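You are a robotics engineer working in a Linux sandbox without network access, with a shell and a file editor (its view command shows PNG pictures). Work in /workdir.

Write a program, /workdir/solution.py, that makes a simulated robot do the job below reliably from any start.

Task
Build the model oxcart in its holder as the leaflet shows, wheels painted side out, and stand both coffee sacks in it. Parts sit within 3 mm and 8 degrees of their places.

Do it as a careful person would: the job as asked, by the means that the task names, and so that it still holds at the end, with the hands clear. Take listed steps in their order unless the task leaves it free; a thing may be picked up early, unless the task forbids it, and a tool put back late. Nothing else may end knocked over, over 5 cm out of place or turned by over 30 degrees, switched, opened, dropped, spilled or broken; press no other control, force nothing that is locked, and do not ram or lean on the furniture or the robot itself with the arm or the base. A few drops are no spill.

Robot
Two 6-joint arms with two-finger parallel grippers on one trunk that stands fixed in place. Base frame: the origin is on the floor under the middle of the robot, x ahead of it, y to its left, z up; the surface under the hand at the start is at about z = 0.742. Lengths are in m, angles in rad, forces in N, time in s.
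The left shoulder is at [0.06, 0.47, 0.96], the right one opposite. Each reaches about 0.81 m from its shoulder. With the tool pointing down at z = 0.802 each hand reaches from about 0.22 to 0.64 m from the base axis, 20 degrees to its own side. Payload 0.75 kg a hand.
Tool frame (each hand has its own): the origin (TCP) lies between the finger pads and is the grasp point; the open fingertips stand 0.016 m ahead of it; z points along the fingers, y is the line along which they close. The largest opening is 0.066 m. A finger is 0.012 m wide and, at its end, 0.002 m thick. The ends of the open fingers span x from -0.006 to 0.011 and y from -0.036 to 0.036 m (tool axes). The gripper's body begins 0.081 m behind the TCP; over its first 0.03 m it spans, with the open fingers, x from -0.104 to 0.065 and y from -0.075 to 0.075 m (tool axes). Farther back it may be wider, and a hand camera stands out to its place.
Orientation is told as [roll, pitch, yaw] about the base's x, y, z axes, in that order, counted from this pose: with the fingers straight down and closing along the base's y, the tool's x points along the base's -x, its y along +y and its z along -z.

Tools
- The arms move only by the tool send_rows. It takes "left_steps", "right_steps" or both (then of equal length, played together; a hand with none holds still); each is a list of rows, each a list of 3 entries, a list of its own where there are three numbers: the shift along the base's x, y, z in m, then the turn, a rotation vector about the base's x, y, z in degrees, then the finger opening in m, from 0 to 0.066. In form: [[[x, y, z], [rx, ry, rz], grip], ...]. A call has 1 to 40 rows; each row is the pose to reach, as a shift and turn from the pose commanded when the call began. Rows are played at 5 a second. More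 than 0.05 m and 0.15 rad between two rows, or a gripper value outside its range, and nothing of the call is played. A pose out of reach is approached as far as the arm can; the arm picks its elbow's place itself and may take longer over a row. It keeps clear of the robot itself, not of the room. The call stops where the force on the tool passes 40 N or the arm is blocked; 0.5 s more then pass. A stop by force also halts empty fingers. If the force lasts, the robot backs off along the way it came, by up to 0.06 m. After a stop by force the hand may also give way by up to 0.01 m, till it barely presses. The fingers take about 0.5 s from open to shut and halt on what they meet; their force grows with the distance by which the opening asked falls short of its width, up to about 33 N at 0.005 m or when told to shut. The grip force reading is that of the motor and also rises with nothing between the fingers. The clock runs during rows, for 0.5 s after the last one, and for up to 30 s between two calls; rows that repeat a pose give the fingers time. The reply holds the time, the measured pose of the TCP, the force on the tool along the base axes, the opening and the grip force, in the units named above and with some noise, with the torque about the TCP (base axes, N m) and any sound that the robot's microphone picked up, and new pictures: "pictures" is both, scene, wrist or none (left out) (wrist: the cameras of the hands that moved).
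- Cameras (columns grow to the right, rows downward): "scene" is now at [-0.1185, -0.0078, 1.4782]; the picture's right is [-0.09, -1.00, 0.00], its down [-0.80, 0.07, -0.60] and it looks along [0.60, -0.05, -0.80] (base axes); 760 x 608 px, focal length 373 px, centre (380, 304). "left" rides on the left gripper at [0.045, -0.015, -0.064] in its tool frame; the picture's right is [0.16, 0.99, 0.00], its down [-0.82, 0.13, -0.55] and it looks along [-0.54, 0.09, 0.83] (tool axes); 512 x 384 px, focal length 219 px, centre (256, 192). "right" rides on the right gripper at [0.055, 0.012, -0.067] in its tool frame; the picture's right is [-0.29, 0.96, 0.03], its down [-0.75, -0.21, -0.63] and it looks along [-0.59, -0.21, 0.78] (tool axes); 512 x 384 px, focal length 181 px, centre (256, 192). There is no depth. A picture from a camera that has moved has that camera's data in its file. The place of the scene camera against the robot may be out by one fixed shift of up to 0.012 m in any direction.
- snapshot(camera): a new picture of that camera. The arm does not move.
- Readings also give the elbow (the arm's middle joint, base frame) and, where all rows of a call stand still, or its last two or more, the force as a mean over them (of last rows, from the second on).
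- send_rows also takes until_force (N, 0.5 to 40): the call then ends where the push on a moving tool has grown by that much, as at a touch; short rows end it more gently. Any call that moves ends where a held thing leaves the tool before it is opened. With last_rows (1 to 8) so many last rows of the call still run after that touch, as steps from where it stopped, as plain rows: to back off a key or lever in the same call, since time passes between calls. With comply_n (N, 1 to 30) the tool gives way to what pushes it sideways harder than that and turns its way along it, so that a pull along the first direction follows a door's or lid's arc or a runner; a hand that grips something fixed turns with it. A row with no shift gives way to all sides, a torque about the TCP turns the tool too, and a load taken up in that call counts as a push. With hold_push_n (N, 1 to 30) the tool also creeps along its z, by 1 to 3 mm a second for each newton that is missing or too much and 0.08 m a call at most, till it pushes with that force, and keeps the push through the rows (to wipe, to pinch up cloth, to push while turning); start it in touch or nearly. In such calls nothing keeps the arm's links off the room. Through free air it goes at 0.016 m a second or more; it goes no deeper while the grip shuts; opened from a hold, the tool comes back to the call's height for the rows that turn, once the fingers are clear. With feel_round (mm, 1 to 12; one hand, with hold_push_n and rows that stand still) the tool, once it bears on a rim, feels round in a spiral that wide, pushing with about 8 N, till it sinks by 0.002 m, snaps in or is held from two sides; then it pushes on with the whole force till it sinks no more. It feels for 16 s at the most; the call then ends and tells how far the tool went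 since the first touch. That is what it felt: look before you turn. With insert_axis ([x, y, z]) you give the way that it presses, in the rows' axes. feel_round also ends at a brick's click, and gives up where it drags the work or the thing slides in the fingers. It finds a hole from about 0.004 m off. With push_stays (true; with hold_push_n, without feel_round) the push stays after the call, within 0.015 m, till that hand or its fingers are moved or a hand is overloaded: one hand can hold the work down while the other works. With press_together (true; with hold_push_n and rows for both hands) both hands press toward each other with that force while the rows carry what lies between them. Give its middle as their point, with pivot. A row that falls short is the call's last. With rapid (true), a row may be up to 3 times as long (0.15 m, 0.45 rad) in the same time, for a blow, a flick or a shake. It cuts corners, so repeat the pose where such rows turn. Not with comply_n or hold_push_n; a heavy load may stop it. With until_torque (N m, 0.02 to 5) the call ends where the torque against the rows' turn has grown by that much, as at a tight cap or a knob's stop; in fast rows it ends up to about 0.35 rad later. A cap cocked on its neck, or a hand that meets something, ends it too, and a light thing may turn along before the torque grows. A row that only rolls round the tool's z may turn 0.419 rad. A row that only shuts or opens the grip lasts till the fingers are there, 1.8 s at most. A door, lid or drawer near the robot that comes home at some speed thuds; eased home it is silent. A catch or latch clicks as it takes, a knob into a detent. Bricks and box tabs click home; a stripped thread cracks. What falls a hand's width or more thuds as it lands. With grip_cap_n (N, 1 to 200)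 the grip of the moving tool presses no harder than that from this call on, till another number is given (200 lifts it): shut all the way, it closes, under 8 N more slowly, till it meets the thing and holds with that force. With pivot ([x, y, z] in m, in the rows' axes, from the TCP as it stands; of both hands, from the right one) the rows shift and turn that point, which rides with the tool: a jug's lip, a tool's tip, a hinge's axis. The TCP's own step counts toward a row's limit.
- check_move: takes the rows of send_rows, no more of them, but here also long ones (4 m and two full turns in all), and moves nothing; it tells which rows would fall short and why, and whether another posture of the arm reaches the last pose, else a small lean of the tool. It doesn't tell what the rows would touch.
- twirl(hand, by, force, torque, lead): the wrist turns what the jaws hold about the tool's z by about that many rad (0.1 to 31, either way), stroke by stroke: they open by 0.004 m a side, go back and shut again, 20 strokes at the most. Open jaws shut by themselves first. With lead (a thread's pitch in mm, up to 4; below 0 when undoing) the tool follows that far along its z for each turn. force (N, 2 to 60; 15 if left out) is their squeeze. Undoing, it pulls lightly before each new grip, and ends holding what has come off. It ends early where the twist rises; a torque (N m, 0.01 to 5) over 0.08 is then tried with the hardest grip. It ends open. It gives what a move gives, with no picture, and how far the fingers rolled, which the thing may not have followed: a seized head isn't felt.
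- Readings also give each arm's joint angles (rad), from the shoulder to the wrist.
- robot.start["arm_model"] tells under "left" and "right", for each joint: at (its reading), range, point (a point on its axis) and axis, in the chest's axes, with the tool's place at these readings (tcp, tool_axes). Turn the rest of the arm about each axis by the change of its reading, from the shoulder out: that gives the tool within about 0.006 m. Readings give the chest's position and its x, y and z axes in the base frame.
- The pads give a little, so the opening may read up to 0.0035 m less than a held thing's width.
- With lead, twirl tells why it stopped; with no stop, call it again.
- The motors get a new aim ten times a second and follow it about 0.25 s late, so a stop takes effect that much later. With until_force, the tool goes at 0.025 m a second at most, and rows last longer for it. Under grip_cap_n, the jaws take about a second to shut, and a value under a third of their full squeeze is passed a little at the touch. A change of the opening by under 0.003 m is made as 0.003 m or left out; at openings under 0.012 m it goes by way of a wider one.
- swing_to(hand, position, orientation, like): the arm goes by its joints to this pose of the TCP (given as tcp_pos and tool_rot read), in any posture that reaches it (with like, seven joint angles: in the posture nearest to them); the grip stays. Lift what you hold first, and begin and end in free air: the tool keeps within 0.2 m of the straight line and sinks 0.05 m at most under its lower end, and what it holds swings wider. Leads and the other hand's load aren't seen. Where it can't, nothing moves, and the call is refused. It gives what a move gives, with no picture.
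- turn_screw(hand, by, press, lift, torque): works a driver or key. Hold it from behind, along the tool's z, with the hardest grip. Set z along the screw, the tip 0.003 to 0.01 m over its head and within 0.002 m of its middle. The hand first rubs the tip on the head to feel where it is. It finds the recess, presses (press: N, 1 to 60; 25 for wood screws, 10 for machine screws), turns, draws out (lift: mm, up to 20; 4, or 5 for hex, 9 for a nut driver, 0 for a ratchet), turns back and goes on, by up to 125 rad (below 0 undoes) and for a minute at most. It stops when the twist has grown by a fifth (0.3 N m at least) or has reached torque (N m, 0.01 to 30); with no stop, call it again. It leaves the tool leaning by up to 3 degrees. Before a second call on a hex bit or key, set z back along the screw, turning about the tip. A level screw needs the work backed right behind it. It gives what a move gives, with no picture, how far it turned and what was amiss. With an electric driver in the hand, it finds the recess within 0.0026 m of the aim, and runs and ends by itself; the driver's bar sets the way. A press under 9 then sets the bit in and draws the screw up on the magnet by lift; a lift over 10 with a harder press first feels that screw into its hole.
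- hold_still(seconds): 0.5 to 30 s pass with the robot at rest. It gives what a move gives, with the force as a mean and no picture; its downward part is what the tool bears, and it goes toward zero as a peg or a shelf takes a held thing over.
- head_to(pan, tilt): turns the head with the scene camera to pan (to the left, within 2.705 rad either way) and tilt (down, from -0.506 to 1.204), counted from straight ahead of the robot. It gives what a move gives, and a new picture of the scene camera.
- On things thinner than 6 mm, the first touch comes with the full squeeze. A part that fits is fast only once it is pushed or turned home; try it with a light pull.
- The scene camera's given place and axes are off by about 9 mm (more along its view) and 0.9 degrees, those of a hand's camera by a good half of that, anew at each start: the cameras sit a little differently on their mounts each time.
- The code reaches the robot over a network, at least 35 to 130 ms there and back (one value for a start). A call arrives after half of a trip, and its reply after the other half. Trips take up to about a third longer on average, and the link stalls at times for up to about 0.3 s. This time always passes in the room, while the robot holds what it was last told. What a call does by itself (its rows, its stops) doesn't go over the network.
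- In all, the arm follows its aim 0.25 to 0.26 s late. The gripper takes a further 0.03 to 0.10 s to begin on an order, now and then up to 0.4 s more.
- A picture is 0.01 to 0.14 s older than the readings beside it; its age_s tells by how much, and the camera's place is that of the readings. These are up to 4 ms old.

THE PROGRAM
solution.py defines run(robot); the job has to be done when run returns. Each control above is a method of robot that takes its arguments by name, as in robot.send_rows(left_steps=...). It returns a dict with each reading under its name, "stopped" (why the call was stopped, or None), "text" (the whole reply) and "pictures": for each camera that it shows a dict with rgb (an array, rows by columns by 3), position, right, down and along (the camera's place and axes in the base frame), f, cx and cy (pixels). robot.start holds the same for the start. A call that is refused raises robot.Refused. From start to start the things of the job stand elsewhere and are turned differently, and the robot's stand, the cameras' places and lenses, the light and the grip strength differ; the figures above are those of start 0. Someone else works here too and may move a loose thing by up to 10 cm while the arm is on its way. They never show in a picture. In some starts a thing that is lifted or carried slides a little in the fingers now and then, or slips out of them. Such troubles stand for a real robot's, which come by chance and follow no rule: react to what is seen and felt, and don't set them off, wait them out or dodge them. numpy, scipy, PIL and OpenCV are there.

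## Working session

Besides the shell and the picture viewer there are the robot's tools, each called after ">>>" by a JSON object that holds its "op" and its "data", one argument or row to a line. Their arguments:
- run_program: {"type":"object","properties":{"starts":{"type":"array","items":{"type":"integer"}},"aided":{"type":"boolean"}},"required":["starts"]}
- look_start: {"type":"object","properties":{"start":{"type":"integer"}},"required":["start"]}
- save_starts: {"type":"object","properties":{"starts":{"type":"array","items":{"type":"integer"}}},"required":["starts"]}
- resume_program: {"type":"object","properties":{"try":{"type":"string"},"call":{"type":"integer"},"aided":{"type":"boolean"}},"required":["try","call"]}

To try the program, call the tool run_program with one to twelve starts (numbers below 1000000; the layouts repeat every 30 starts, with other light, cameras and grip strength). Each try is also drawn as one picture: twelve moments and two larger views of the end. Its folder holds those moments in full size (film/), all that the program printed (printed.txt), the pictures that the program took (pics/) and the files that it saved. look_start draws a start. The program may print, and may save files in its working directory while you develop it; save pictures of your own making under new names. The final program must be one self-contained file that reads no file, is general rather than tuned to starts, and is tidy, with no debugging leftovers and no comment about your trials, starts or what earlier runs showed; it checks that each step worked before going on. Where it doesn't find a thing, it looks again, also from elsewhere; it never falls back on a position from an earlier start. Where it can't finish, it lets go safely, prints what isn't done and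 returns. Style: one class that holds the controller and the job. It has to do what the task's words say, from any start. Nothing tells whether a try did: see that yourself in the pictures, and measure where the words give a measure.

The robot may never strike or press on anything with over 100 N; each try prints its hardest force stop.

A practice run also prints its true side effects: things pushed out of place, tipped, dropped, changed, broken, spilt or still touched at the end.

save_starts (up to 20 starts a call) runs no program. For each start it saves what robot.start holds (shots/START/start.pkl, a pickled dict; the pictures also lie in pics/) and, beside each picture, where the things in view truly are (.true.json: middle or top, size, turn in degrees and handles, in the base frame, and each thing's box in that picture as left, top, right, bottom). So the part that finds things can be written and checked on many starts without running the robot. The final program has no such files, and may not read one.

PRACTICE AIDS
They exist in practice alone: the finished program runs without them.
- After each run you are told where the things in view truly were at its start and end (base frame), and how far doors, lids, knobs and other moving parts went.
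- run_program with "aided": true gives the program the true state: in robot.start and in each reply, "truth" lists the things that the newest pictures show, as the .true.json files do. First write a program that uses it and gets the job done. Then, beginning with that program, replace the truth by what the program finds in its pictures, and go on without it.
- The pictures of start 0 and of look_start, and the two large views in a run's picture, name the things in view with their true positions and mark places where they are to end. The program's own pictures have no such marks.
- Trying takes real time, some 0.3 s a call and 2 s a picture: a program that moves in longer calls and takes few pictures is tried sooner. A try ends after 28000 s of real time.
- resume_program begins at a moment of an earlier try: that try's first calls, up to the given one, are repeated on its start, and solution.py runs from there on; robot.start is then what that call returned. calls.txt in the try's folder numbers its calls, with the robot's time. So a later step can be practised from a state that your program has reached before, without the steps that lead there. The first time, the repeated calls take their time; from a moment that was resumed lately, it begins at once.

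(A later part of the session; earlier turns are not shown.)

```bash
cd /workdir && cat src/30_vision.py src/40_kin.py src/45_job.py
```

```text
# ---------------------------------------------------------------- matching models to pictures

def chroma(colours):
    colours = np.asarray(colours, np.float32) + 6
    return colours / (3 * grey(colours))


def likeness(colours, paint):
    """How well colours (..., 3) agree with a paint, allowing for shade and sheen."""
    hue = chroma(paint) - 1 / 3
    depth = norm(hue)
    seen = chroma(colours) - 1 / 3
    along = dot(seen, hue) / (depth + 1e-6)
    across = np.maximum(dot(seen, seen) - along ** 2, 0)
    return np.exp(-0.5 * (across / 0.06 ** 2 + (along - depth) ** 2 / (0.04 + 0.25 * depth) ** 2))


def project(view, points):
    """Pixels of points that are given in the camera's axes."""
    return points[..., :2] / np.maximum(points[..., 2:], 1e-4) * view.f + view.centre


def in_frame(view, pixels, border=4):
    height, width = view.rgb.shape[:2]
    return ((np.abs(pixels[..., 0] - width / 2) < width / 2 - border)
            & (np.abs(pixels[..., 1] - height / 2) < height / 2 - border))


def look_up(image, pixels):
    pixels = np.ascontiguousarray(pixels, np.float32)
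    return cv2.remap(image, pixels, None, cv2.INTER_LINEAR, borderMode=cv2.BORDER_REPLICATE)


def visible_edges(view, shape, placed, screens, pitch=2.0, most=450, framed=True):
    """Samples of the shape's edges that show in the view; placed maps mm to camera axes.

    A screen is (shape, matrix from the camera's axes to its mm, margin in mm).
    """
    eye = np.linalg.inv(placed)[:3, 3]
    sight = unit(eye - shape.at)
    first, second = dot(sight, shape.first), dot(sight, shape.second)
    outline = first * second < 0
    index = np.flatnonzero(outline | ((shape.kind != SMOOTH) & (np.minimum(first, second) > 0.12)))
    at, along = apply(placed, shape.at[index]), shape.along[index] @ placed[:3, :3].T
    pixel = project(view, at)
    span = norm(project(view, at + along) - pixel) * shape.length[index]
    span *= (at[:, 2] > 0.04) & (in_frame(view, pixel) | (not framed))
    index = index[shape.rank[index] * max(pitch, span.sum() / most) < span]
    lifted = shape.at[index] + 0.3 * unit(shape.first[index] + shape.second[index])
    keep = cast(shape, eye, lifted) == 1
    for other, back, swell in screens:
        keep[keep] = cast(other, back[:3, 3], apply(back @ placed, lifted[keep]), swell) == 1
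    index = index[keep]
    at = apply(placed, shape.at[index])
    plane = np.cross(at, shape.along[index] @ placed[:3, :3].T)
    plane *= (np.sign((plane * (shape.outward[index] @ placed[:3, :3].T)).sum(axis=1))
              / norm(plane[:, :2]))[:, None]
    lever = (plane * view.f / at[:, 2:])[:, :, None] * np.c_[shape.at[index], np.ones(len(index))][:, None, :]
    return Record(index=index, pixel=project(view, at), normal=plane[:, :2], lever=lever.reshape(-1, 12),
                  paint=shape.paint[index], around=shape.around[index],
                  crease=(shape.kind[index] == CREASE) & ~outline[index])


def find_steps(view, edges, reach):
    """Rates each place across each edge sample as the true edge, and keeps the best few."""
    offsets = np.arange(-reach - 2, reach + 2.1, 0.5)
    pixels = edges.pixel[:, None] + edges.normal[:, None] * offsets[:, None]
    sideways = edges.normal[:, None, ::-1] * [0.8, -0.8]
    colour = sum(look_up(view.rgb, pixels + k * sideways).astype(np.float32) for k in (-1, 0, 1)) / 3
    inner, outer = colour[:, 1:-7], colour[:, 7:-1]
    change = colour[:, 6:-2] - colour[:, 2:-6]
    change = change - 0.4 * grey(change)
    contrast = norm(change)
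    floor = 3 + 0.04 * grey(inner + outer)[..., 0]
    paint = PALETTE[edges.paint][:, None]
    inside, outside = likeness(inner, paint), likeness(outer, paint)
    fits = np.where(edges.crease[:, None], 0.1 + 0.6 * np.sqrt(inside * outside),
                    0.1 + 0.5 * inside + 0.5 * np.clip(2 * (inside - outside), -0.1, 0.8))
    darker = np.clip(0.3 + 3 * np.log((outer.max(axis=2) + 8) / (inner.max(axis=2) + 8)), 0.03, 1)
    fits = np.where(np.isin(edges.paint, (PAINTS.index("hole"), PAINTS.index("black")))[:, None]
                    & ~edges.crease[:, None], darker, fits)
    fits = np.where(edges.paint[:, None] == PAINTS.index("burlap"), np.maximum(fits, darker * inside), fits)
    fits[edges.paint == PAINTS.index("plain")] = 0.6
    expected = unit(PALETTE[edges.around] - PALETTE[edges.paint])[:, None]
    agreement = np.clip(dot(outer - inner, expected) / (norm(outer - inner) + 1), 0.3, 1) ** 3
    fits = np.where(edges.around[:, None] > 0, agreement, fits)
    rating = fits * contrast ** 2 / (contrast ** 2 + floor ** 2)
    before, here, after = contrast[:, :-2], contrast[:, 1:-1], contrast[:, 2:]
    rating = rating[:, 1:-1] * ((here >= before) & (here > after))
    place = offsets[5:-5] + 0.25 * np.clip((after - before) / (2 * here - before - after + 1e-6), -1, 1)
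    best = np.argsort(-rating, axis=1)[:, :8]
    edges.place, edges.rating = np.take_along_axis(place, best, 1), np.take_along_axis(rating, best, 1)


def support(place, rating, moved, blur):
    """How well the found steps back each edge sample when it is moved by so many pixels."""
    return rating * np.exp(-0.5 * ((place - moved[:, None]) / blur) ** 2)


def settle_fit(slopes, place, rating, weight, origin, step, blurs):
    """Iterates soft matches and least squares under a unit prior about -origin."""
    for blur in blurs:
        moved = slopes @ step
        share = support(place, rating, moved, blur)
        share /= share.sum(axis=1, keepdims=True) + 0.15
        trust = weight / max(blur * 0.6, 0.4) ** 2
        information = slopes.T @ (slopes * (trust * share.sum(axis=1))[:, None]) + np.eye(len(step))
        step = np.linalg.solve(information, slopes.T @ (trust * (share * place).sum(axis=1)) - origin)
    merit = weight @ np.log(1 + support(place, rating, slopes @ step, 0.8).max(axis=1) / 0.15)
    return merit - 0.25 * ((origin + step) ** 2).sum(), step, information


def likely_steps(slopes, place, rating, weight, rng, count=3000):
    """The best few of many draws from the prior, taken along the ways that move the picture most."""
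    _, strength, ways = np.linalg.svd(slopes * np.sqrt(weight / weight.sum())[:, None], full_matrices=False)
    ways = ways[:max(1, min(4, (strength > 1.2).sum()))]
    blur = np.clip(strength[0] / 4, 1.5, 3)
    reach = int(np.abs(place).max()) + 6
    grid = np.arange(-reach, reach + 1, dtype=np.float32)
    misses = np.minimum(((np.float32(place.T)[..., None] - grid) / np.float32(blur)) ** 2, 30)
    table = (np.float32(rating.T)[..., None] * np.exp(-0.5 * misses)).max(axis=0)
    draws = rng.normal(size=(count, len(ways))) * 1.2
    moved = np.clip(np.rint(draws @ (ways @ slopes.T)).astype(int) + reach, 0, 2 * reach)
    merit = table[np.arange(len(table)), moved] @ weight - 0.1 * (draws ** 2).sum(axis=1)
    steps = []
    for _ in range(6):
        best = merit.argmax()
        steps.append(draws[best] @ ways)
        merit[norm((draws - draws[best]) * strength[:len(ways)]) < 1.5 * blur] = -np.inf
    return steps


def fit_models(sights, place_all, mean, covariance, rounds=3):
    """Finds the unknowns that lay the models on the pictures.

    place_all(values) gives each sight's model-to-camera matrix. Returns the values and their
    covariance, and notes on each sight how much of it shows and how well it agrees.
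    """
    spread, axes = np.linalg.eigh(covariance)
    root = axes * np.sqrt(np.maximum(spread, 1e-16))
    placed = place_all(mean)
    change = np.stack([(place_all(mean + 1e-5 * e) - placed)[:, :3].reshape(-1, 12) / 1e-5
                       for e in np.eye(len(mean))], axis=2) @ root
    state, information = np.zeros(len(mean)), np.eye(len(mean))
    rng = np.random.default_rng(0)
    for stage in range(rounds):
        shown = []
        for sight, matrix, slope in zip(sights, place_all(mean + root @ state), change):
            edges = visible_edges(sight.view, sight.shape, matrix, sight.screens)
            sight.edges, sight.count, sight.score = edges, len(edges.index), 0.0
            if sight.count >= 6:
                edges.slopes = edges.lever @ slope
                doubt = np.percentile(norm(edges.slopes), 80)
                find_steps(sight.view, edges, int(np.clip(3 * doubt + 2, 4, (45, 8, 4)[min(stage, 2)])))
                edges.weight = np.full(sight.count, 1 / (2 + sight.count / 60))
                shown.append(sight)
        if not shown:
            return mean, covariance
        data = [np.concatenate([getattr(s.edges, name) for s in shown]) for name in ("slopes", "place", "rating", "weight")]
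        starts = [np.zeros(len(mean))]
        if stage == 0 and np.percentile(norm(data[0]), 90) > 1.5:
            starts += likely_steps(*data, rng)
        blurs = ((3, 2.2, 1.6, 1.2, 0.9, 0.8), (1.6, 1.2, 0.9, 0.7), (0.8, 0.65, 0.6))[min(stage, 2)]
        _, step, information = max((settle_fit(*data, state, start, blurs) for start in starts), key=lambda r: r[0])
        state = state + step
        for sight in shown:
            edges = sight.edges
            edges.backing = support(edges.place, edges.rating, edges.slopes @ step, 0.9).max(axis=1)
            sight.score = np.average(np.minimum(edges.backing / 0.4, 1), weights=1 - 0.65 * edges.crease)
    return mean + root @ state, root @ np.linalg.solve(information, root.T)


def darkness(sight):
    """How much darker the picture is just inside a sight's outline than just outside it."""
    if not sight.count:
        return 0.0
    colours = np.float32(look_up(sight.view.rgb, sight.edges.pixel[:, None] + sight.edges.normal[:, None] * [[-1.5], [1.5]]))
    return np.minimum(np.diff(grey(colours), axis=1), 60).mean()


def shrunk(view, step):
    """The view's colours and edge directions as bytes, with one cell to so many pixels."""
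    if step not in view.cache:
        colours = cv2.GaussianBlur(view.rgb.astype(np.float32), (0, 0), 0.55 * step)[::step, ::step]
        across, down = (cv2.Sobel(colours - 0.4 * grey(colours), -1, *order) / 4
                        for order in ((1, 0), (0, 1)))
        xx, yy, xy = dot(across, across), dot(down, down), dot(across, down)
        floor = (4 + 0.08 * grey(colours)[..., 0]) ** 2 + 0.25 * cv2.dilate(xx + yy, np.ones((3, 3)))
        gain = 1.25 / (xx + yy + floor)
        directions = np.dstack([(xx - yy) * gain, 2 * xy * gain, np.ones_like(gain)])
        view.cache[step] = np.uint8(colours + 0.5), np.uint8(100 * directions + 128.5)
    return view.cache[step]


def paint_map(view, step, paint):
    if (step, paint) not in view.cache:
        view.cache[step, paint] = np.uint8(255 * likeness(shrunk(view, step)[0], PALETTE[paint]))
    return view.cache[step, paint]


def slide_over(view, shape, placed, offsets, step):
    """How well the shape's edges match at each offset (camera axes): summed rating and share in sight."""
    edges = visible_edges(view, shape, placed, (), pitch=step, most=70, framed=False)
    colours, directions = shrunk(view, step)
    total, shown = np.zeros(len(offsets)), np.zeros(len(offsets))
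    for paint in np.unique(edges.paint):
        nx, ny = np.float32(edges.normal[edges.paint == paint].T[..., None])
        points = apply(placed, shape.at[edges.index[edges.paint == paint]])
        x, y, z = np.float32(points.T)[:, :, None] + np.float32(offsets.T)[:, None]
        u, v = (x * view.f / z + view.centre[0]) / step, (y * view.f / z + view.centre[1]) / step
        seen = np.float32(cv2.remap(directions, u, v, cv2.INTER_LINEAR, borderValue=(128,) * 3)) / 100 - 1.28
        rating = np.maximum(seen[..., 0] * (2 * nx * nx - 1) + seen[..., 1] * (2 * nx * ny), -0.2)
        if PAINTS[paint] in ("plain", "hole", "black"):
            rating *= 0.7
        else:
            inside, outside = (cv2.remap(paint_map(view, step, paint), u + k * nx, v + k * ny, cv2.INTER_LINEAR) / 255
                               for k in (-1.2, 1.8))
            contrast = inside - outside
            if PAINTS[paint] == "burlap":
                dim, lit = (grey(np.float32(cv2.remap(colours, u + k * nx, v + k * ny, cv2.INTER_LINEAR)))[..., 0]
                            for k in (-1.2, 1.8))
                contrast = 4 * np.log((lit + 8) / (dim + 8))
            rating *= 0.25 + 0.5 * inside + np.clip(contrast, -0.25, 0.5)
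        total += rating.sum(axis=0) / len(edges.index)
        shown += seen[..., 2].sum(axis=0) / len(edges.index)
    return total, shown


def groove_signs(sight):
    """How striped each of a post's four faces looks, and how well it shows."""
    across, along = np.meshgrid(np.linspace(-5, 5, 11), np.linspace(6, 46, 12))
    signs = np.zeros((2, 4))
    for face in range(4):
        axes = rz(face * QUARTER)
        points = np.c_[np.full(across.size, 8.4), across.ravel(), along.ravel()] @ axes.T
        seen = apply(sight.placed, points)
        pixels = project(sight.view, seen)
        shown = in_frame(sight.view, pixels) & (dot(unit(seen), unit(sight.placed[:3, :3] @ axes[:, 0])) < -0.2)
        for other, back, swell in sight.screens:
            shown &= cast(other, back[:3, 3], apply(back, seen), swell + 1) == 1
        pixels = pixels.reshape(*across.shape, 2)[shown.reshape(across.shape).all(axis=1)]
        if len(pixels) >= 4:
            profile = np.log(grey(np.float32(look_up(sight.view.rgb, pixels))).mean(axis=0).ravel() + 4)
            sideways = unit(pixels[-1, 5] - pixels[0, 5])[::-1] * [1, -1]
            weight = np.clip(abs((pixels[0, -1] - pixels[0, 0]) @ sideways) - 2.5, 0, 16) ** 2 * len(pixels) / 400
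            signs[:, face] = weight * min(max(profile[:3].mean(), profile[-3:].mean()) - profile[3:8].min(), 0.4), weight
    return signs

# ---------------------------------------------------------------- the arms

SIDES = ("left", "right")
OTHER = {"left": "right", "right": "left"}
SHOULDERS = {"left": np.array([0.06, 0.47, 0.96]), "right": np.array([0.06, -0.47, 0.96])}
READING_SIGNS = {"left": np.array([-1, 1, 1, -1, 1, -1]), "right": np.ones(6)}
UPPER_ARM, FOREARM, HAND = np.array([0.05955, 0, 0.3]), 0.3, 0.19974
LOWEST, HIGHEST = np.array([-2.0, -1.3, 0.3, -2.7, 0.2, -3.0]), np.array([2.0, 1.2, 2.9, 2.7, 2.15, 3.0])
WIDE, FINGER_TIPS, FINGER_ENDS = 0.066, np.array([0.0035, 0, 0.012]), np.array([0.0035, 0, 0.0168])


def links(side, joints):
    """The frames of the upper arm, the forearm and the tool."""
    upper = pose(rz(joints[0]) @ ry(joints[1]), SHOULDERS[side])
    fore = upper @ pose(ry(joints[2]), UPPER_ARM)
    wrist = rz(joints[3]) @ ry(joints[4]) @ rz(joints[5])
    return upper, fore, fore @ pose(wrist, FOREARM * UP + HAND * wrist[:, 2])


def joints_for(side, tools, strict=True):
    """Joint angles for any array of tool poses; out of reach they are not numbers if strict, else at their ends."""
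    wrist = tools[..., :3, 3] - HAND * tools[..., :3, 2] - SHOULDERS[side]
    upper, crook = norm(UPPER_ARM), np.arctan2(UPPER_ARM[0], UPPER_ARM[2])
    bend = np.arccos(np.clip(((wrist * wrist).sum(axis=-1) - upper ** 2 - FOREARM ** 2) / (2 * upper * FOREARM), -1, 1))
    waist = np.arctan2(wrist[..., 1], wrist[..., 0])
    lift = (np.arctan2(norm(wrist[..., :2]), wrist[..., 2])
            - np.arctan2(FOREARM * np.sin(bend), upper + FOREARM * np.cos(bend)))
    cw, sw, cp, sp = (f(a)[..., None] for a in (waist, lift + bend) for f in (np.cos, np.sin))
    outward, y = cw * tools[..., 0, :3] + sw * tools[..., 1, :3], cw * tools[..., 1, :3] - sw * tools[..., 0, :3]
    x, z = cp * outward - sp * tools[..., 2, :3], sp * outward + cp * tools[..., 2, :3]
    joints = np.stack([waist, lift - crook, bend + crook, np.arctan2(y[..., 2], x[..., 2]),
                       np.arccos(np.clip(z[..., 2], -1, 1)), np.arctan2(z[..., 1], -z[..., 0])], axis=-1)
    if not strict:
        joints[..., 1] -= np.maximum(LOWEST[2] - joints[..., 2], 0) / 2
        return np.clip(joints, LOWEST, HIGHEST)
    return np.where(((joints > LOWEST) & (joints < HIGHEST)).all(axis=-1, keepdims=True), joints, np.nan)


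def strain(joints):
    """A cost that grows toward the ends of the joints' ranges, infinite out of reach."""
    room = np.minimum(joints - LOWEST, HIGHEST - joints) / [0.3, 0.15, 0.7, 0.6, 0.35, 0.3]
    return np.nan_to_num((6 * np.maximum(1 - room, 0) ** 3 + 40 * np.maximum(0.25 - room, 0)).sum(axis=-1), nan=np.inf)


def lead(joints):
    """By how much the aims must lead the joints against weight and friction: turning back, turning on."""
    reach = UPPER_ARM @ [np.cos(joints[1]), 0, np.sin(joints[1])] + FOREARM * np.sin(joints[1] + joints[2])
    sag = np.array([0, 2 + 38 * reach, 8.5, 0, 2, 0])
    friction = np.array([2.5, 5 + sag[1] / 3, 6, 1.5, 1.5, 1.5])
    return np.array([-sag - friction, -sag + friction]) * 1e-3


def scaled(frame, scale=1.0):
    return frame * [scale * MM, scale * MM, scale * MM, 1]


def fingers_at(tool, gap):
    return [(SHAPES["finger"], scaled(tool @ shift([0, k * gap / 2, 0])) * [1, k, 1, 1]) for k in (1, -1)]


def arm_solids(side, joints, gap):
    upper, fore, tool = links(side, joints)
    return fingers_at(tool, gap) + [(SHAPES["palm"], scaled(tool)), (SHAPES["forearm"], scaled(fore)),
                                    (SHAPES["upper arm"], scaled(upper))]


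# ---------------------------------------------------------------- the job's data

# Where each hand looks at first: x and y in mm (no y: along the cart), heading from the arm's own and lean
# of the view in degrees, distance in mm, and wrist roll in degrees.
SURVEY = [(-40, None, 0, 30, 300, 0), (-20, None, 35, 50, 200, -40), (10, None, 60, 60, 220, -120),
          (-30, None, 0, 65, 200, -160), (-120, None, -30, 45, 180, -90), (330, 170, 0, 15, 260, -30),
          (330, 400, 0, 20, 260, 0), (380, 330, 70, 50, 280, 0),
          (590, 400, 0, 20, 260, 0), (620, 170, 0, 15, 260, 30),
          (90, None, -50, 35, 200, 60), (20, None, -45, 65, 220, 130), (0, None, 0, 20, 170, 20)]


# How each thing can lie: its turn, and the angle about the vertical after which it looks the same.
UPRIGHT, ON_SIDE, UPSIDE_DOWN = np.eye(3), rx(QUARTER), rx(np.pi)
LIES = {"block": [(UPRIGHT, 360)], "rack": [(UPRIGHT, 360)], "wheel": [(UPRIGHT, 1), (UPSIDE_DOWN, 1)],
        "collar": [(UPRIGHT, 1), (ON_SIDE, 180)], "pin": [(ON_SIDE, 360)], "post": [(ON_SIDE, 360)],
        "side board": [(ON_SIDE, 360)], "end board": [(ON_SIDE, 360)], "sack": [(UPRIGHT, 1), (ON_SIDE, 360)],
        "yoke": [(UPRIGHT, 180), (ON_SIDE, 360), (UPSIDE_DOWN, 180)]}
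# Into how many equal poses each part can be turned about its own z.
SYMMETRY = {"wheel": 24, "collar": 24, "pin": 24, "sack": 24, "post": 1, "side board": 2, "end board": 2, "yoke": 2}
X, Y, Z = np.eye(3)


def fan(point, closing, toward, widest, width, room=99, cost=0.0):
    """Grips round a point, tilted from one direction; room is how far the fingertips may pass the point."""
    grips = []
    for angle, sign in itertools.product(np.arange(-widest, widest + 1, 11) * DEG, (1, -1)):
        z = turn(closing * angle) @ toward
        axes = np.c_[np.cross(sign * closing, z), sign * closing, z]
        bite = min(4.5, (room - 4.85 * abs(np.sin(angle))) / max(np.cos(angle), 0.1))
        grips.append((point, pose(axes, -axes @ [3.5 * MM, 0, (16.8 - bite) * MM]), width, cost + 0.3 * angle ** 2))
    return grips


def board_grips(half):
    return [*(fan((u * half, 0, 47 - 11 * u * u), Y, -Z, 88, 4.8, cost=abs(u)) for u in (-0.55, 0, 0.55)),
            *(fan((k * (half - 9), 0, 16), Y, -k * X, 44, 4.8, cost=1) for k in (1, -1)),
            *(fan((0, k * 2.4, 28.1), Z, -k * Y, 33, 56.3, 4.6, 2) for k in (1, -1)),
            *(fan((0, -k * 6.5, 28.1), rx(k * 17 * DEG) @ Z, rx(k * 17 * DEG) @ Y * -k, 0, 56.3, cost=3) for k in (1, -1))]


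GRIPS = {kind: [np.array(column) for column in zip(*sum(fans, []))] for kind, fans in {
    "wheel": [fan((0, 0, 15), Y, -Z, 55, 25.8, 6.2), fan((44, 0, 3.85), Z, -X, 66, 7.7, cost=2)],
    "collar": [fan((0, 0, 5), Y, -Z, 55, 21.8, 4.3), fan((0, 0, 4.1), Y, -X, 44, 21.8, cost=2)],
    "pin": [fan((0, 0, 6), X, -Y, 55, 11.4, 5), fan((0, 0, 8), X, -Z, 22, 11.4), fan((0, 0, -2.9), Z, -Y, 55, 33.8, 5, 4),
            *(fan((0, 0, 6), ry(k * skew * DEG) @ X, -Y, 55, width, 5, skew / 8)
              for skew, width in ((15, 14), (30, 15.5), (45, 16.5), (60, 18)) for k in (1, -1))],
    "post": [*(fan((0, 0, z), closing, -Z, widest, 15.8, cost=cost)
               for z, widest, cost in ((42, 88, 0), (14, 110, 0.5)) for closing in (X, Y)),
             *(fan((0, 0, 42), unit(X + k * Y), -Z, 77, 22.3, cost=5) for k in (1, -1))],
    "side board": board_grips(55.2), "end board": board_grips(33.2),
    "yoke": [*(fan((x, 0, 14), Y, -Z, 66, 15.4, cost=abs(x) / 60) for x in (-57, -27, 27, 57)),
             *(fan((x, 0, 15), rz(k * skew * DEG) @ Y, -Z, 55, width, cost=skew / 6)
               for x in (-30, 30) for skew, width in ((20, 20), (45, 32)) for k in (1, -1)),
             *(fan((x, 0, 14), Y, Z, 44, 15.4, cost=2) for x in (-35, 35)),
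             *(fan((x, 0, 15.2), Z, k * Y, 44, 12.5, 6.5, 2) for x in (-35, 35) for k in (1, -1))],
    "sack": [fan((0, 0, 65), Y, -Z, 55, 20), fan((0, 0, 35), Y, -Z, 110, 43.2, cost=1)],
}.items()}


def goal(kind, place, rotation, depth, way=Z, tip=0.0, drops=(0,), guides=(), leeway=2.5):
    """Where a part belongs on the cart, from which way and over what depth it goes in.

    tip is the z of its leading end, drops are heights from which it may slide home by itself, guides are
    the numbers of the earlier goals whose parts it enters, and leeway is how far off it may be let go.
    """
    return Record(kind=kind, place=np.array(place, float), rotation=rotation, depth=depth, way=way, tip=tip * Z,
                  drops=drops, guides=guides, leeway=leeway)


REGRIPS = 3
SLIDES = (0, 12, 24, 34, 42)
LEAFLET = [
    *(goal("wheel", (0, k * 54.6, AXLE_Z), rx(-k * QUARTER), 49.5, k * Y) for k in (1, -1)),
    *(goal("collar", (0, k * 79.1, AXLE_Z), rx(-k * QUARTER), 25.0, k * Y) for k in (1, -1)),
    *(goal("pin", (0, k * AXLE_HOLE, -19.9), UPRIGHT, 19.8, tip=-19.8) for k in (1, -1)),
    *(goal("post", (*SOCKETS[k], 0), rz(k * QUARTER), 11.8, tip=-11.8) for k in (2, 1, 3, 0)),
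    *(goal("side board", (0, k * 38.05, 0), UPRIGHT, 55.6, drops=SLIDES, guides=g) for k, g in ((1, (6, 8)), (-1, (7, 9)))),
    *(goal("end board", (k * 60.1, 0, 0), rz(QUARTER), 55.6, drops=SLIDES, guides=g) for k, g in ((1, (6, 7)), (-1, (8, 9)))),
    goal("yoke", (POLE_HOLE, 0, -20.9), rz(QUARTER), 6.9, leeway=1.0),
    goal("pin", (POLE_HOLE, 0, -5.3), UPRIGHT, 19.8, tip=-19.8, guides=(14,)),
    *(goal("sack", (k * 26, 0, 0), UPRIGHT, 58, drops=(0, 8), leeway=1.4) for k in (1, -1)),
]
```

```bash
cd /workdir && cat src/50_class.py
```

```text
# ---------------------------------------------------------------- the controller and the job

SCALE, CART = 0, slice(1, 5)
MOUNT = {"scene": slice(5, 11), "left": slice(11, 17), "right": slice(17, 23)}
OFFSETS = {"left": slice(23, 29), "right": slice(29, 35)}
STRAY = np.array([1.2, 1.0, 1.0, 3.0, 3.0, 3.0]) * 1e-3
# How far a body may be from where it is thought to be, in mm and degrees; in the tool's axes if it is held.
FIXED, SEATED, LYING = (0.01,) * 6, (0.8, 0.8, 0.3, 1.2, 1.2, 3), (3, 3, 1, 0.7, 0.7, 5)
JUST_TAKEN, HELD, LET_GO = (2, 1, 2, 3, 6, 3), (0.8, 0.5, 0.8, 1.5, 3, 1.5), (1.5, 1.5, 2, 3, 3, 4)
# The share of a body's outline that must be found for it to count as seen.
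SHOWS = 0.45


class Trouble(Exception):
    """A step went wrong; it may be tried again."""


class OxcartBuilder:
    def __init__(self, robot):
        self.robot = robot
        self.rng = np.random.default_rng(1)
        self.arms = {side: Record(side=side, grip=WIDE, held=None, width=0.0, stray=np.zeros(6), way=np.zeros(6, int),
                                  bias=np.zeros((2, 6))) for side in SIDES}
        self.tuning = np.zeros(35)
        self.tuning[SCALE] = 1
        self.table = 0.742
        self.bodies, self.latest = [], {}
        self.add_body("base plate", np.eye(4), 1)
        self.note(robot.start)
        for arm in self.arms.values():
            arm.aim = arm.read + lead(arm.read).mean(axis=0)
            arm.mount = inverse(links(arm.side, arm.read)[2]) @ self.stated_eye(robot.start["pictures"][arm.side])

    # ------------------------------------------------------------ what is where

    def note(self, reply):
        for side, arm in self.arms.items():
            if side + "_finger_gap" in reply:
                coarse = np.delete(reply[side + "_joint angles"], 2) * READING_SIGNS[side]
                fine = joints_for(side, pose(links(side, coarse)[2][:3, :3], reply[side + "_tcp_pos"]))
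                arm.read = fine if np.abs(fine - coarse).max() < 0.004 else coarse
                arm.gap = reply[side + "_finger_gap"]
        return reply

    @property
    def mm(self):
        """One millimetre of the models, in metres."""
        return self.tuning[SCALE] * MM

    def joints(self, arm):
        return arm.read + self.tuning[OFFSETS[arm.side]] + arm.stray

    def tool(self, arm):
        return links(arm.side, self.joints(arm))[2]

    def where(self, body):
        return self.tool(body.holder) @ body.pose if body.holder else body.pose

    def solid(self, body, frame=None):
        return body.shape, scaled(self.where(body) if frame is None else frame, body.size or self.tuning[SCALE])

    def robot_solids(self, side):
        return arm_solids(side, self.joints(self.arms[side]), self.arms[side].gap)

    def scenery(self, *without):
        return [self.solid(body) for body in self.bodies
                if body.known and not body.holder and not any(body is other for other in without)]

    def obstacles(self, arm):
        return [self.solid(body) for body in self.bodies
                if body.known and body.holder is not arm] + self.robot_solids(OTHER[arm.side])

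    def carried(self, stand):
        return [body for body in self.bodies if body.stocked is stand]

    def middle(self, body):
        return apply(self.solid(body)[1], body.shape.middle)

    def room(self, movers, obstacles, far=20.0):
        """The least gap in mm from the movers to the obstacles and the table."""
        lowest = min(apply(matrix, shape.corners)[:, 2].min() for shape, matrix in movers)
        return clearance(movers, obstacles, min(far, (lowest - self.table) / MM))

    def arm_room(self, arm, joints, obstacles, far=20.0):
        movers = arm_solids(arm.side, joints, arm.gap)[:4]
        if arm.held:
            movers.append(self.solid(arm.held, links(arm.side, joints)[2] @ arm.held.pose))
        return self.room(movers, obstacles, far)

    def add_body(self, kind, frame=None, size=None):
        body = Record(kind=kind, shape=SHAPES[kind], pose=frame, holder=None, known=frame is not None,
                      home=None, entered=None, stocked=None, signs=0, size=size, origin=None, setbacks=0)
        self.bodies.append(body)
        return body

    # ------------------------------------------------------------ moving

    def play(self, arm, aims):
        """Sends joint aims as rows."""
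        steps = [arm.aim]
        for joints in aims:
            twist = twist_between(links(arm.side, steps[-1])[2], links(arm.side, joints)[2])
            steps += list(np.linspace(steps[-1], joints, 2 + int(max(norm(twist[:3]) / 0.045, norm(twist[3:]) / 0.14)))[1:])
        for first in range(1, len(steps), 40):
            part, start = steps[first:first + 40], links(arm.side, arm.aim)[2]
            twists = [twist_between(start, links(arm.side, joints)[2]) for joints in part]
            rows = [[twist[:3].tolist(), (twist[3:] / DEG).tolist(), float(arm.grip)] for twist in twists]
            reply = self.note(self.robot.send_rows(**{arm.side + "_steps": rows}))
            arm.aim = part[-1]
            if reply["stopped"] or np.abs(arm.aim - arm.read).max() > 0.12:
                self.reset_aims()
                raise Trouble(reply["stopped"] or "the arm is held back")

    def follow(self, arm, path, pace=0.03, free=True):
        """Moves along true joint angles, leading each joint by what its friction holds back.

        pace is the tool's way per row. In free air the lag that is left corrects the next move.
        """
        path = np.array([self.joints(arm), *path])
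        path = np.vstack([path[:1]] + [np.linspace(a, b, 2 + int(np.abs(b - a).max() / 0.1))[1:]
                                       for a, b in zip(path, path[1:])])
        tools = [links(arm.side, joints)[2] for joints in path]
        twists = np.array([twist_between(a, b) for a, b in zip(tools, tools[1:])])
        effort = np.r_[0, np.cumsum(np.max([norm(twists[:, :3]) / pace, norm(twists[:, 3:]) / 0.115,
                                            np.abs(np.diff(path, axis=0)).max(axis=1) / 0.16], axis=0) + 1e-6)]
        count = int(effort[-1] + 1.5 * np.sqrt(min(effort[-1], 5))) + 1
        speed = np.minimum(np.minimum(np.arange(count) + 1, count - np.arange(count)), 4)
        wanted = np.array([np.interp(np.cumsum(speed) / speed.sum() * effort[-1], effort, joint) for joint in path.T]).T
        aims, reached, moved = [arm.aim], arm.read.copy(), np.zeros(6, bool)
        for joints in wanted - (path[0] - arm.read):
            moving = np.abs(joints - reached) > np.where(moved & ((joints > reached) == arm.way), 0, 6e-4)
            arm.way = np.where(moving, joints > reached, arm.way)
            aims.append(np.where(moving, joints + np.choose(arm.way, lead(joints) + arm.bias), aims[-1]))
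            reached, moved = np.where(moving, joints, reached), moved | moving
        self.play(arm, aims[1:] + aims[-1:])
        if free:
            miss = (reached - arm.read) * moved
            arm.bias = np.clip(arm.bias + miss * np.where(arm.way == [[0], [1]], 0.35, 0.15), -0.012, 0.012)

    def glide(self, arm, *tools, pace=0.012, free=True):
        """Moves the tool in straight lines."""
        frames = [self.tool(arm)]
        for tool in tools:
            start = frames[-1]
            twist = twist_between(start, tool)
            frames += [nudged(start, twist * u) for u in np.linspace(0, 1, 2 + int(norm(twist[:3]) / 0.01))[1:]]
        path = joints_for(arm.side, np.array(frames), strict=False)
        if norm((links(arm.side, path[-1])[2] - frames[-1])[:3, 3]) > 0.01 or np.abs(np.diff(path, axis=0)).max() > 1:
            raise Trouble("out of reach")
        self.follow(arm, path[1:], pace, free)

    def reach(self, arm, tool, tolerance=1.2):
        """Glides to a pose, and again until the readings are within so many mm of it."""
        for attempt in range(7):
            self.glide(arm, tool, pace=0.008)
            if norm((self.tool(arm) - tool) @ [*FINGER_TIPS, 1]) < tolerance * (1 + attempt / 6) * MM:
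                break

    def route(self, arm, goal):
        """Joint angles along a way to the goal that is clear of everything known, grown from both ends."""
        start, obstacles = self.joints(arm), self.obstacles(arm)
        ends = [(joints, self.arm_room(arm, joints, obstacles)) for joints in (start, goal)]
        lever = np.array([650, 650, 450, 200, 220, 110])

        def is_clear(a, b, care=1.0):
            for joints in self.rng.permutation(np.linspace(a, b, 3 + int(norm((b - a) * lever) / 18))):
                margin = min([18 * care] + [min(0.6 * care * room, room - 1) + 0.08 * care * norm((joints - end) * lever)
                                            for end, room in ends])
                if self.arm_room(arm, joints, obstacles, margin + 1) < margin:
                    return False
            return True

        if is_clear(start, goal):
            return [goal]
        trees = [[start]], [[goal]]
        for attempt in range(600):
            grown, other, care = trees[attempt % 2], trees[1 - attempt % 2], 1 - attempt / 900
            path = grown[0] if attempt < 6 else grown[int(len(grown) * self.rng.uniform() ** 2)]
            tool = links(arm.side, path[-1])[2]
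            way = 0.045 * (1 + attempt // 2) * UP if attempt < 6 else 0.025 * (self.rng.normal(size=3) + UP - tool[:3, 2])
            joints = joints_for(arm.side, shift(way) @ tool)
            if not np.abs(joints - path[-1]).max() < 1.2 or attempt > 12 and self.rng.uniform() < 0.4:
                joints = path[-1] + self.rng.uniform(size=6) * self.rng.uniform() * (self.parking(arm) - path[-1])
            if is_clear(path[-1], joints, care):
                grown.append(path + [joints])
                for far in other[:1] + other[1:][-3:]:
                    if is_clear(joints, far[-1], care):
                        whole = grown[-1] + far[::-1]
                        return (whole[::-1] if attempt % 2 else whole)[1:]
        raise Trouble("no clear way")

    def travel(self, arm, goal):
        try:
            route = self.route(arm, goal)
        except Trouble:
            self.follow(arm, self.route(arm, self.parking(arm)))
            route = self.route(arm, goal)
        fading = np.exp(-norm(goal - self.joints(arm)))
        arm.stray, arm.bias = arm.stray * fading, arm.bias * fading
        self.follow(arm, route)

    def set_grip(self, arm, opening):
        arm.grip = min(opening, WIDE)
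        self.play(arm, [arm.aim] * 3)

    def parking(self, arm):
        return np.array([0.0, -0.45, 1.9, 0, 1.4, 0]) + 0.15 * np.sign(SHOULDERS[arm.side][1]) * np.eye(6)[0]

    def park(self, arm):
        if np.abs(self.joints(arm) - self.parking(arm))[:3].max() > 0.1:
            self.travel(arm, self.parking(arm))

    def make_way(self, arm):
        """Parks the other arm, and this one before it if it bars the way."""
        try:
            self.park(self.arms[OTHER[arm.side]])
        except Trouble:
            self.park(arm)
            self.park(self.arms[OTHER[arm.side]])

    def reset_aims(self):
        """Makes the robot's commanded poses the ones that the rows are counted from."""
        for side, arm in self.arms.items():
            arm.aim = arm.read + lead(arm.read).mean(axis=0)
            tool = links(side, arm.aim)[2]
            r = tool[:3, :3] @ ry(np.pi)
            angles = [np.arctan2(r[2, 1], r[2, 2]), -np.arcsin(r[2, 0]), np.arctan2(r[1, 0], r[0, 0])]
            self.note(self.robot.swing_to(hand=side, position=tool[:3, 3].tolist(), orientation=list(map(float, angles)),
                                          like=np.insert(arm.aim * READING_SIGNS[side], 2, 0).tolist()))
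```

```bash
cd /workdir && cat src/60_see.py
```

```text
    # ------------------------------------------------------------ seeing

    @staticmethod
    def stated_eye(picture):
        left, _, right = np.linalg.svd(np.array([picture["right"], picture["down"], picture["along"]]).T)
        return pose(left @ right, picture["position"])

    def eye(self, view, tuning, stray):
        """The camera's pose when it took the view."""
        if view.camera == "scene":
            return view.stated @ nudged(np.eye(4), tuning[MOUNT["scene"]] + stray)
        tool = links(view.camera, view.read[view.camera] + tuning[OFFSETS[view.camera]] + stray)[2]
        return tool @ self.arms[view.camera].mount @ nudged(np.eye(4), tuning[MOUNT[view.camera]])

    def snap(self, camera):
        picture = self.note(self.robot.snapshot(camera=camera))["pictures"][camera]
        view = Record(camera=camera, rgb=np.ascontiguousarray(picture["rgb"], np.uint8), f=float(picture["f"]),
                      centre=np.array([picture["cx"], picture["cy"]], np.float32) - 0.5, stated=self.stated_eye(picture),
                      cache={}, stray={"scene": np.zeros(6), **{side: arm.stray for side, arm in self.arms.items()}},
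                      read={side: arm.read for side, arm in self.arms.items()},
                      gap={side: arm.gap for side, arm in self.arms.items()})
        self.register(view)
        self.latest[camera] = view
        return view

    def register(self, view):
        """Notes in the view where its camera and the robot's parts were."""
        view.eye, view.robot = self.eye(view, self.tuning, view.stray[view.camera]), []
        for side in SIDES:
            solids = arm_solids(side, view.read[side] + self.tuning[OFFSETS[side]] + view.stray[side], view.gap[side])
            view.robot += solids[:2] if side == view.camera else solids

    def sight(self, view, body, margin=0.3):
        """A body in a view, with what may stand in front of it."""
        others = [(*self.solid(other), 0 if other.kind in ("wheel", *SEATS) else margin)
                  for other in self.bodies if other.known and other is not body]
        others += [(*solid, 0.8) for solid in view.robot]
        solids = [self.solid(body)] + others
        rays = np.array([apply(solid[1], solid[0].middle) for solid in solids]) - view.eye[:3, 3]
        radii = np.array([1.1 * MM * solid[0].radius for solid in solids]) + 0.005
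        cones = np.where(radii < norm(rays), np.arcsin(np.minimum(radii / norm(rays), 1)), np.pi)
        ahead = ((np.arccos(np.clip(unit(rays) @ unit(rays[0]), -1, 1)) < cones + cones[0])
                 & (norm(rays) - radii < norm(rays[0]) + radii[0]))
        return Record(view=view, body=body, shape=body.shape,
                      screens=[(shape, np.linalg.inv(matrix) @ view.eye, swell)
                               for shape, matrix, swell in itertools.compress(others, ahead[1:])])

    def showing(self, view, body):
        """How much of the body's outline is in sight, less where it all runs one way."""
        edges = visible_edges(view, body.shape, inverse(view.eye) @ self.solid(body)[1], self.sight(view, body).screens)
        return 2 * np.sqrt(abs(np.linalg.det(edges.normal.T @ edges.normal)))

    def fit(self, views, doubts, rounds=3):
        """Lays bodies on the views without changing anything yet; doubts pairs each with its spread."""
        bodies = [body for body, _ in doubts]
        sights = [self.sight(view, body) for view in views for body in bodies]
        postures = {id(view.stray[side]): view.stray[side] for view in views
                    for side in [view.camera] + [body.holder.side for body in bodies if body.holder]}

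        def unpack(values):
            twists = values.reshape(-1, 6)
            return ({key: stray + twist for (key, stray), twist in zip(postures.items(), twists)},
                    [self.displaced(body, twist) for body, twist in zip(bodies, twists[len(postures):])])

        def place_all(values):
            (strays, frames), placed = unpack(values), []
            for view in views:
                back = inverse(self.eye(view, self.tuning, strays[id(view.stray[view.camera])]))
                for body, frame in zip(bodies, frames):
                    if body.holder:
                        side = body.holder.side
                        joints = view.read[side] + self.tuning[OFFSETS[side]] + strays[id(view.stray[side])]
                        frame = links(side, joints)[2] @ frame
                    placed.append(back @ scaled(frame, self.tuning[SCALE]))
            return np.array(placed)

        spread = np.concatenate([STRAY] * len(postures) + [np.multiply(doubt, [MM] * 3 + [DEG] * 3) for _, doubt in doubts])
        values = fit_models(sights, place_all, np.zeros(len(spread)), np.diag(spread ** 2), rounds)[0]
        strays, frames = unpack(values)
        for sight, matrix in zip(sights, place_all(values)):
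            sight.placed = matrix
        results = []
        for body, frame in zip(bodies, frames):
            own = [sight for sight in sights if sight.body is body and sight.count >= 6]
            weights = np.sqrt([sight.count for sight in own])
            weights /= weights.sum() + 1e-6
            results.append(Record(frame=frame, strays=list(zip(postures.values(), strays.values())), own=own,
                                  sights=sights,  # DEV
                                  score=weights @ [sight.score for sight in own], count=sum(sight.count for sight in own),
                                  backing=weights @ [sight.edges.backing.mean() for sight in own]))
        return results

    def look(self, body, views, doubt, guides=()):
        """Corrects the poses of the body, its guides and the arms from the views; tells whether it shows there."""
        doubts = [(body, doubt)] + [(guide, SEATED) for guide in guides]
        results = self.fit(views, doubts + [(self.cart, FIXED)])[:-1]
        poor = [result.score < 0.8 for result in results]
        if any(poor):
            wider = [(other, np.multiply(spread, 3 if bad else 1)) for (other, spread), bad in zip(doubts, poor)]
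            wider = self.fit(views, wider + [(self.cart, FIXED)], 4)[:-1]
            if sum(new.backing - old.backing for new, old in zip(wider, results)) > 0.05:
                results = wider
        self.seen = results[0]  # DEV
        if body.kind == "post" and results[0].score > 0.3 and self.turn_post(body, results[0]):
            raise Trouble("the post's grooves lie otherwise")
        if results[0].score < SHOWS:
            return False
        for stray, value in results[0].strays:
            stray[:] = value
        for (other, _), result in zip(doubts, results):
            if result.score >= SHOWS:
                other.pose = result.frame
        for view in views:
            self.register(view)
        return True

    def displaced(self, body, twist):
        """The body's pose shifted, and turned about its core."""
        core = shift(body.shape.core * self.mm)
        return nudged(body.pose @ core, twist) @ inverse(core)

    def viewpoint(self, arm, target, heading, lean, distance, roll=None, avoid=(), margin=20, subjects=()):
        """Joint angles from which the hand's camera sees the target and the subjects, about from the wished direction."""
        lens = apply(arm.mount, self.tuning[MOUNT[arm.side]][:3])
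        grid = np.array(list(itertools.product(np.arange(-6, 6) * 25 * DEG, np.arange(-3, 4) * 12 * DEG)))
        gazes = np.array([aim(heading + a, np.clip(lean + b, 0, 80 * DEG)) for a, b in grid])
        rolls = np.array([rz(k * np.pi / 6) @ ry(0.28) for k in range(12)])
        ranges = distance * np.array([1, 1.25, 1.6, 2.2])
        tools = np.zeros((len(gazes), len(rolls), len(ranges), 4, 4))
        tools[..., :3, :3] = (gazes[:, None] @ rolls)[:, :, None]
        eyes = target - gazes[:, None, None, :, 2] * ranges[:, None] + 0 * tools[..., :3, 3]
        tools[..., :3, 3] = eyes - tools[..., :3, :3] @ lens
        joints = joints_for(arm.side, tools)
        cost = (0.3 * strain(joints) + 8 * (1 - gazes[:, :, 2] @ aim(heading, lean)[:, 2])[:, None, None]
                + 3 * np.log(ranges / distance))
        cost += np.nan_to_num(0.15 * np.abs(joints - self.joints(arm)).max(axis=-1) if roll is None
                              else 0.5 * np.abs(joints[..., 5] - roll))
        obstacles = self.obstacles(arm) + list(avoid)
        screens = self.scenery(self.cart, *subjects) + (list(avoid) or self.robot_solids(OTHER[arm.side]))
        for shape, matrix in screens:
            back = np.linalg.inv(matrix)
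            if distance_to(shape, apply(back, [target]))[0] > 0:
                hidden = cast(shape, apply(back, target), apply(back, eyes[:, 0].reshape(-1, 3))) < 1
                cost += 5 * hidden.reshape(-1, 1, len(ranges))
        view, found = Record(**vars(self.latest[arm.side])), []
        view.gap = {side: other.gap for side, other in self.arms.items()}
        for index in np.argsort(cost, axis=None)[:400]:
            choice = joints.reshape(-1, 6)[index]
            if np.isfinite(choice).all() and self.arm_room(arm, choice, obstacles, margin + 1) >= margin:
                view.read = {side: choice - self.tuning[OFFSETS[side]] if other is arm else other.read
                             for side, other in self.arms.items()}
                self.register(view)
                found.append((cost.flat[index] - sum(np.log(10 + self.showing(view, body)) for body in subjects), choice))
                if len(found) >= (50 if subjects else 1):
                    break
        if not found:
            raise Trouble("nowhere to look from")
        return min(found, key=lambda entry: entry[0])[1]

    def peer(self, arm, point, turned, lean, distance, **wishes):
        """Brings a hand's camera to look at a point, turned from the arm's own heading by so many degrees."""
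        heading = bearing(point - SHOULDERS[arm.side]) + turned * np.sign(SHOULDERS[arm.side][1]) * DEG
        if not arm.held and arm.grip < WIDE and self.arm_room(arm, self.joints(arm), self.obstacles(arm), 31) > 30:
            self.set_grip(arm, WIDE)
        self.travel(arm, self.viewpoint(arm, point, heading, lean * DEG, distance, **wishes))

    def views_of(self, point, distance, subjects=()):
        """Pictures of a point from several sides, by each arm that gets near it."""
        views = []
        for side, arm in self.arms.items():
            for wish in ((-50, 50), (0, 20), (50, 50)) if norm(point - SHOULDERS[side]) < 0.85 else ():
                with contextlib.suppress(Trouble):
                    self.make_way(arm)
                    self.peer(arm, point, *self.rng.normal(wish, 7), distance, margin=35, subjects=subjects)
                    views.append(self.snap(side))
        return views or [self.snap("scene")]

    def tour(self, scatter=0.0):
        """Yields views of the cart and of the whole table, taken from above anything that may stand there."""
        unknown = (make_shape([(box((150, 950), 700, (0, 105)), "plain")], spacing=50), scaled(shift(self.table * UP)))
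        for arm in self.arms.values():
            self.make_way(arm)
            side = np.sign(SHOULDERS[arm.side][1])
            for x, y, turned, lean, distance, roll in SURVEY:
                point = apply(self.cart.pose, [x * MM, 0, -0.03]) if y is None else np.array([x * MM, side * y * MM, self.table])
                with contextlib.suppress(Trouble):
                    self.peer(arm, self.rng.normal(point, [0.04 * scatter, 0.04 * scatter, 0]),
                              *self.rng.normal((turned, lean), (20 * scatter, 8 * scatter)), distance * MM,
                              roll=side * roll * DEG, avoid=[unknown], margin=30)
                    yield self.snap(arm.side)
            self.park(arm)

    # ------------------------------------------------------------ calibrating

    @staticmethod
    def cart_frame(tuning):
        return pose(rz(tuning[CART][3]), tuning[CART][:3])

    def adopt(self, tuning):
        self.tuning = tuning
        self.cart.pose = self.cart_frame(tuning)
        self.table = self.cart.pose[2, 3] - BED_HEIGHT * self.mm

    def fit_mount(self, arm, views):
        """Finds where the camera sits on the hand from the fingers in its pictures, and returns the doubt."""
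        sights = [Record(view=view, shape=SHAPES["finger tip"], screens=(), matrix=matrix)
                  for view in views for _, matrix in fingers_at(np.eye(4), view.gap[arm.side])]

        def place_all(values):
            return np.array([inverse(arm.mount @ nudged(np.eye(4), values)) @ sight.matrix for sight in sights])

        results = []
        for place in itertools.product((-7, 0, 7), (-7, 0, 7), (-12, 0, 12)):
            found = fit_models(sights, place_all, np.r_[place, 0, 0, 0] * MM, np.diag([3, 3, 5, 6, 6, 6]) ** 2 * 1e-6, 4)
            results.append((np.mean([darkness(sight) for sight in sights]), found))
        self.tuning[MOUNT[arm.side]], doubt = max(results, key=lambda result: result[0])[1]
        return doubt + np.diag([0.3, 0.3, 0.3, 2, 2, 2]) ** 2 * 1e-6

    def learn_from(self, view, doubt):
        """Corrects the tuning from the cart in one view, and returns the doubt that is left."""
        self.register(view)
        sight = self.sight(view, self.cart, 4)

        def place_all(values):
            return (inverse(self.eye(view, values, values[35:])) @ scaled(self.cart_frame(values), values[SCALE]))[None]

        joint = np.diag(np.r_[np.zeros(35), STRAY ** 2])
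        joint[:35, :35] = doubt
        values, joint = fit_models([sight], place_all, np.r_[self.tuning, np.zeros(6)], joint, 4)
        view.score = sight.score
        if sight.count < 60 or sight.score < 0.6:
            return doubt
        self.adopt(values[:35])
        return joint[:35, :35]

    def find_leaflet(self, view, yaws):
        """Finds the place and size of the leaflet, which stands in the arms' way."""
        def place_all(values):
            return (inverse(view.eye) @ scaled(pose(rz(values[2]), [*values[:2], self.table]), values[3]))[None]

        self.register(view)
        leaflet, results = self.add_body("leaflet"), []
        for frame in self.search(self.chart([view]), leaflet.shape, yaws):
            leaflet.pose = frame
            sight, values = self.sight(view, leaflet), np.r_[frame[:2, 3], bearing(frame[:, 0]), 1]
            for doubt in (1, 0.4):
                values, _ = fit_models([sight], place_all, values, np.diag([0.015, 0.015, 0.04, 0.04]) ** 2 * doubt ** 2)
            results.append((sight.score * sight.count, values))
        x, y, yaw, leaflet.size = max(results, key=lambda result: result[0])[1]
        leaflet.pose, leaflet.known = pose(rz(yaw), [x, y, self.table]), True
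        return leaflet

    def calibrate(self):
        """Finds the cart, and with it the model's size and the errors of the joints and cameras."""
        scene = self.snap("scene")
        chart, yaws = self.chart([scene]), [rz(angle * DEG) for angle in range(-40, 41, 4)]
        self.cart = self.add_body("cart", self.search(chart, SHAPES["cart"], yaws)[0])
        self.tuning[CART] = np.r_[self.cart.pose[:3, 3], bearing(self.cart.pose[:, 0])]
        first = np.diag(np.r_[50, 20, 20, 8, 50, 6, 6, 12, 12, 12, 12, [0] * 12, [20, 6, 6, 40, 15, 40] * 2] * 1e-3) ** 2
        fingers = {side: [] for side in SIDES}
        for side, arm in self.arms.items():
            for opening in (0.025, WIDE):
                self.set_grip(arm, opening)
                fingers[side].append(self.snap(side))
            first[MOUNT[side], MOUNT[side]] = self.fit_mount(arm, fingers[side])
        doubt, views = self.learn_from(scene, first), [scene]
        leaflet, first_eye = self.find_leaflet(scene, yaws), scene.eye
        for view in self.tour():
            views.append(view)
            doubt = self.learn_from(view, doubt)
        doubt = first / 4
        for side, arm in self.arms.items():
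            fingers[side][-1].rgb = np.uint8(np.mean([view.rgb for view in views if view.camera == side], axis=0))
            doubt[MOUNT[side], MOUNT[side]] = self.fit_mount(arm, fingers[side]) / 4
        for view in sorted(views, key=lambda view: -view.score):
            doubt = self.learn_from(view, doubt)
        leaflet.pose = self.eye(scene, self.tuning, 0) @ inverse(first_eye) @ leaflet.pose
        for view in views:
            self.register(view)
        return views
```

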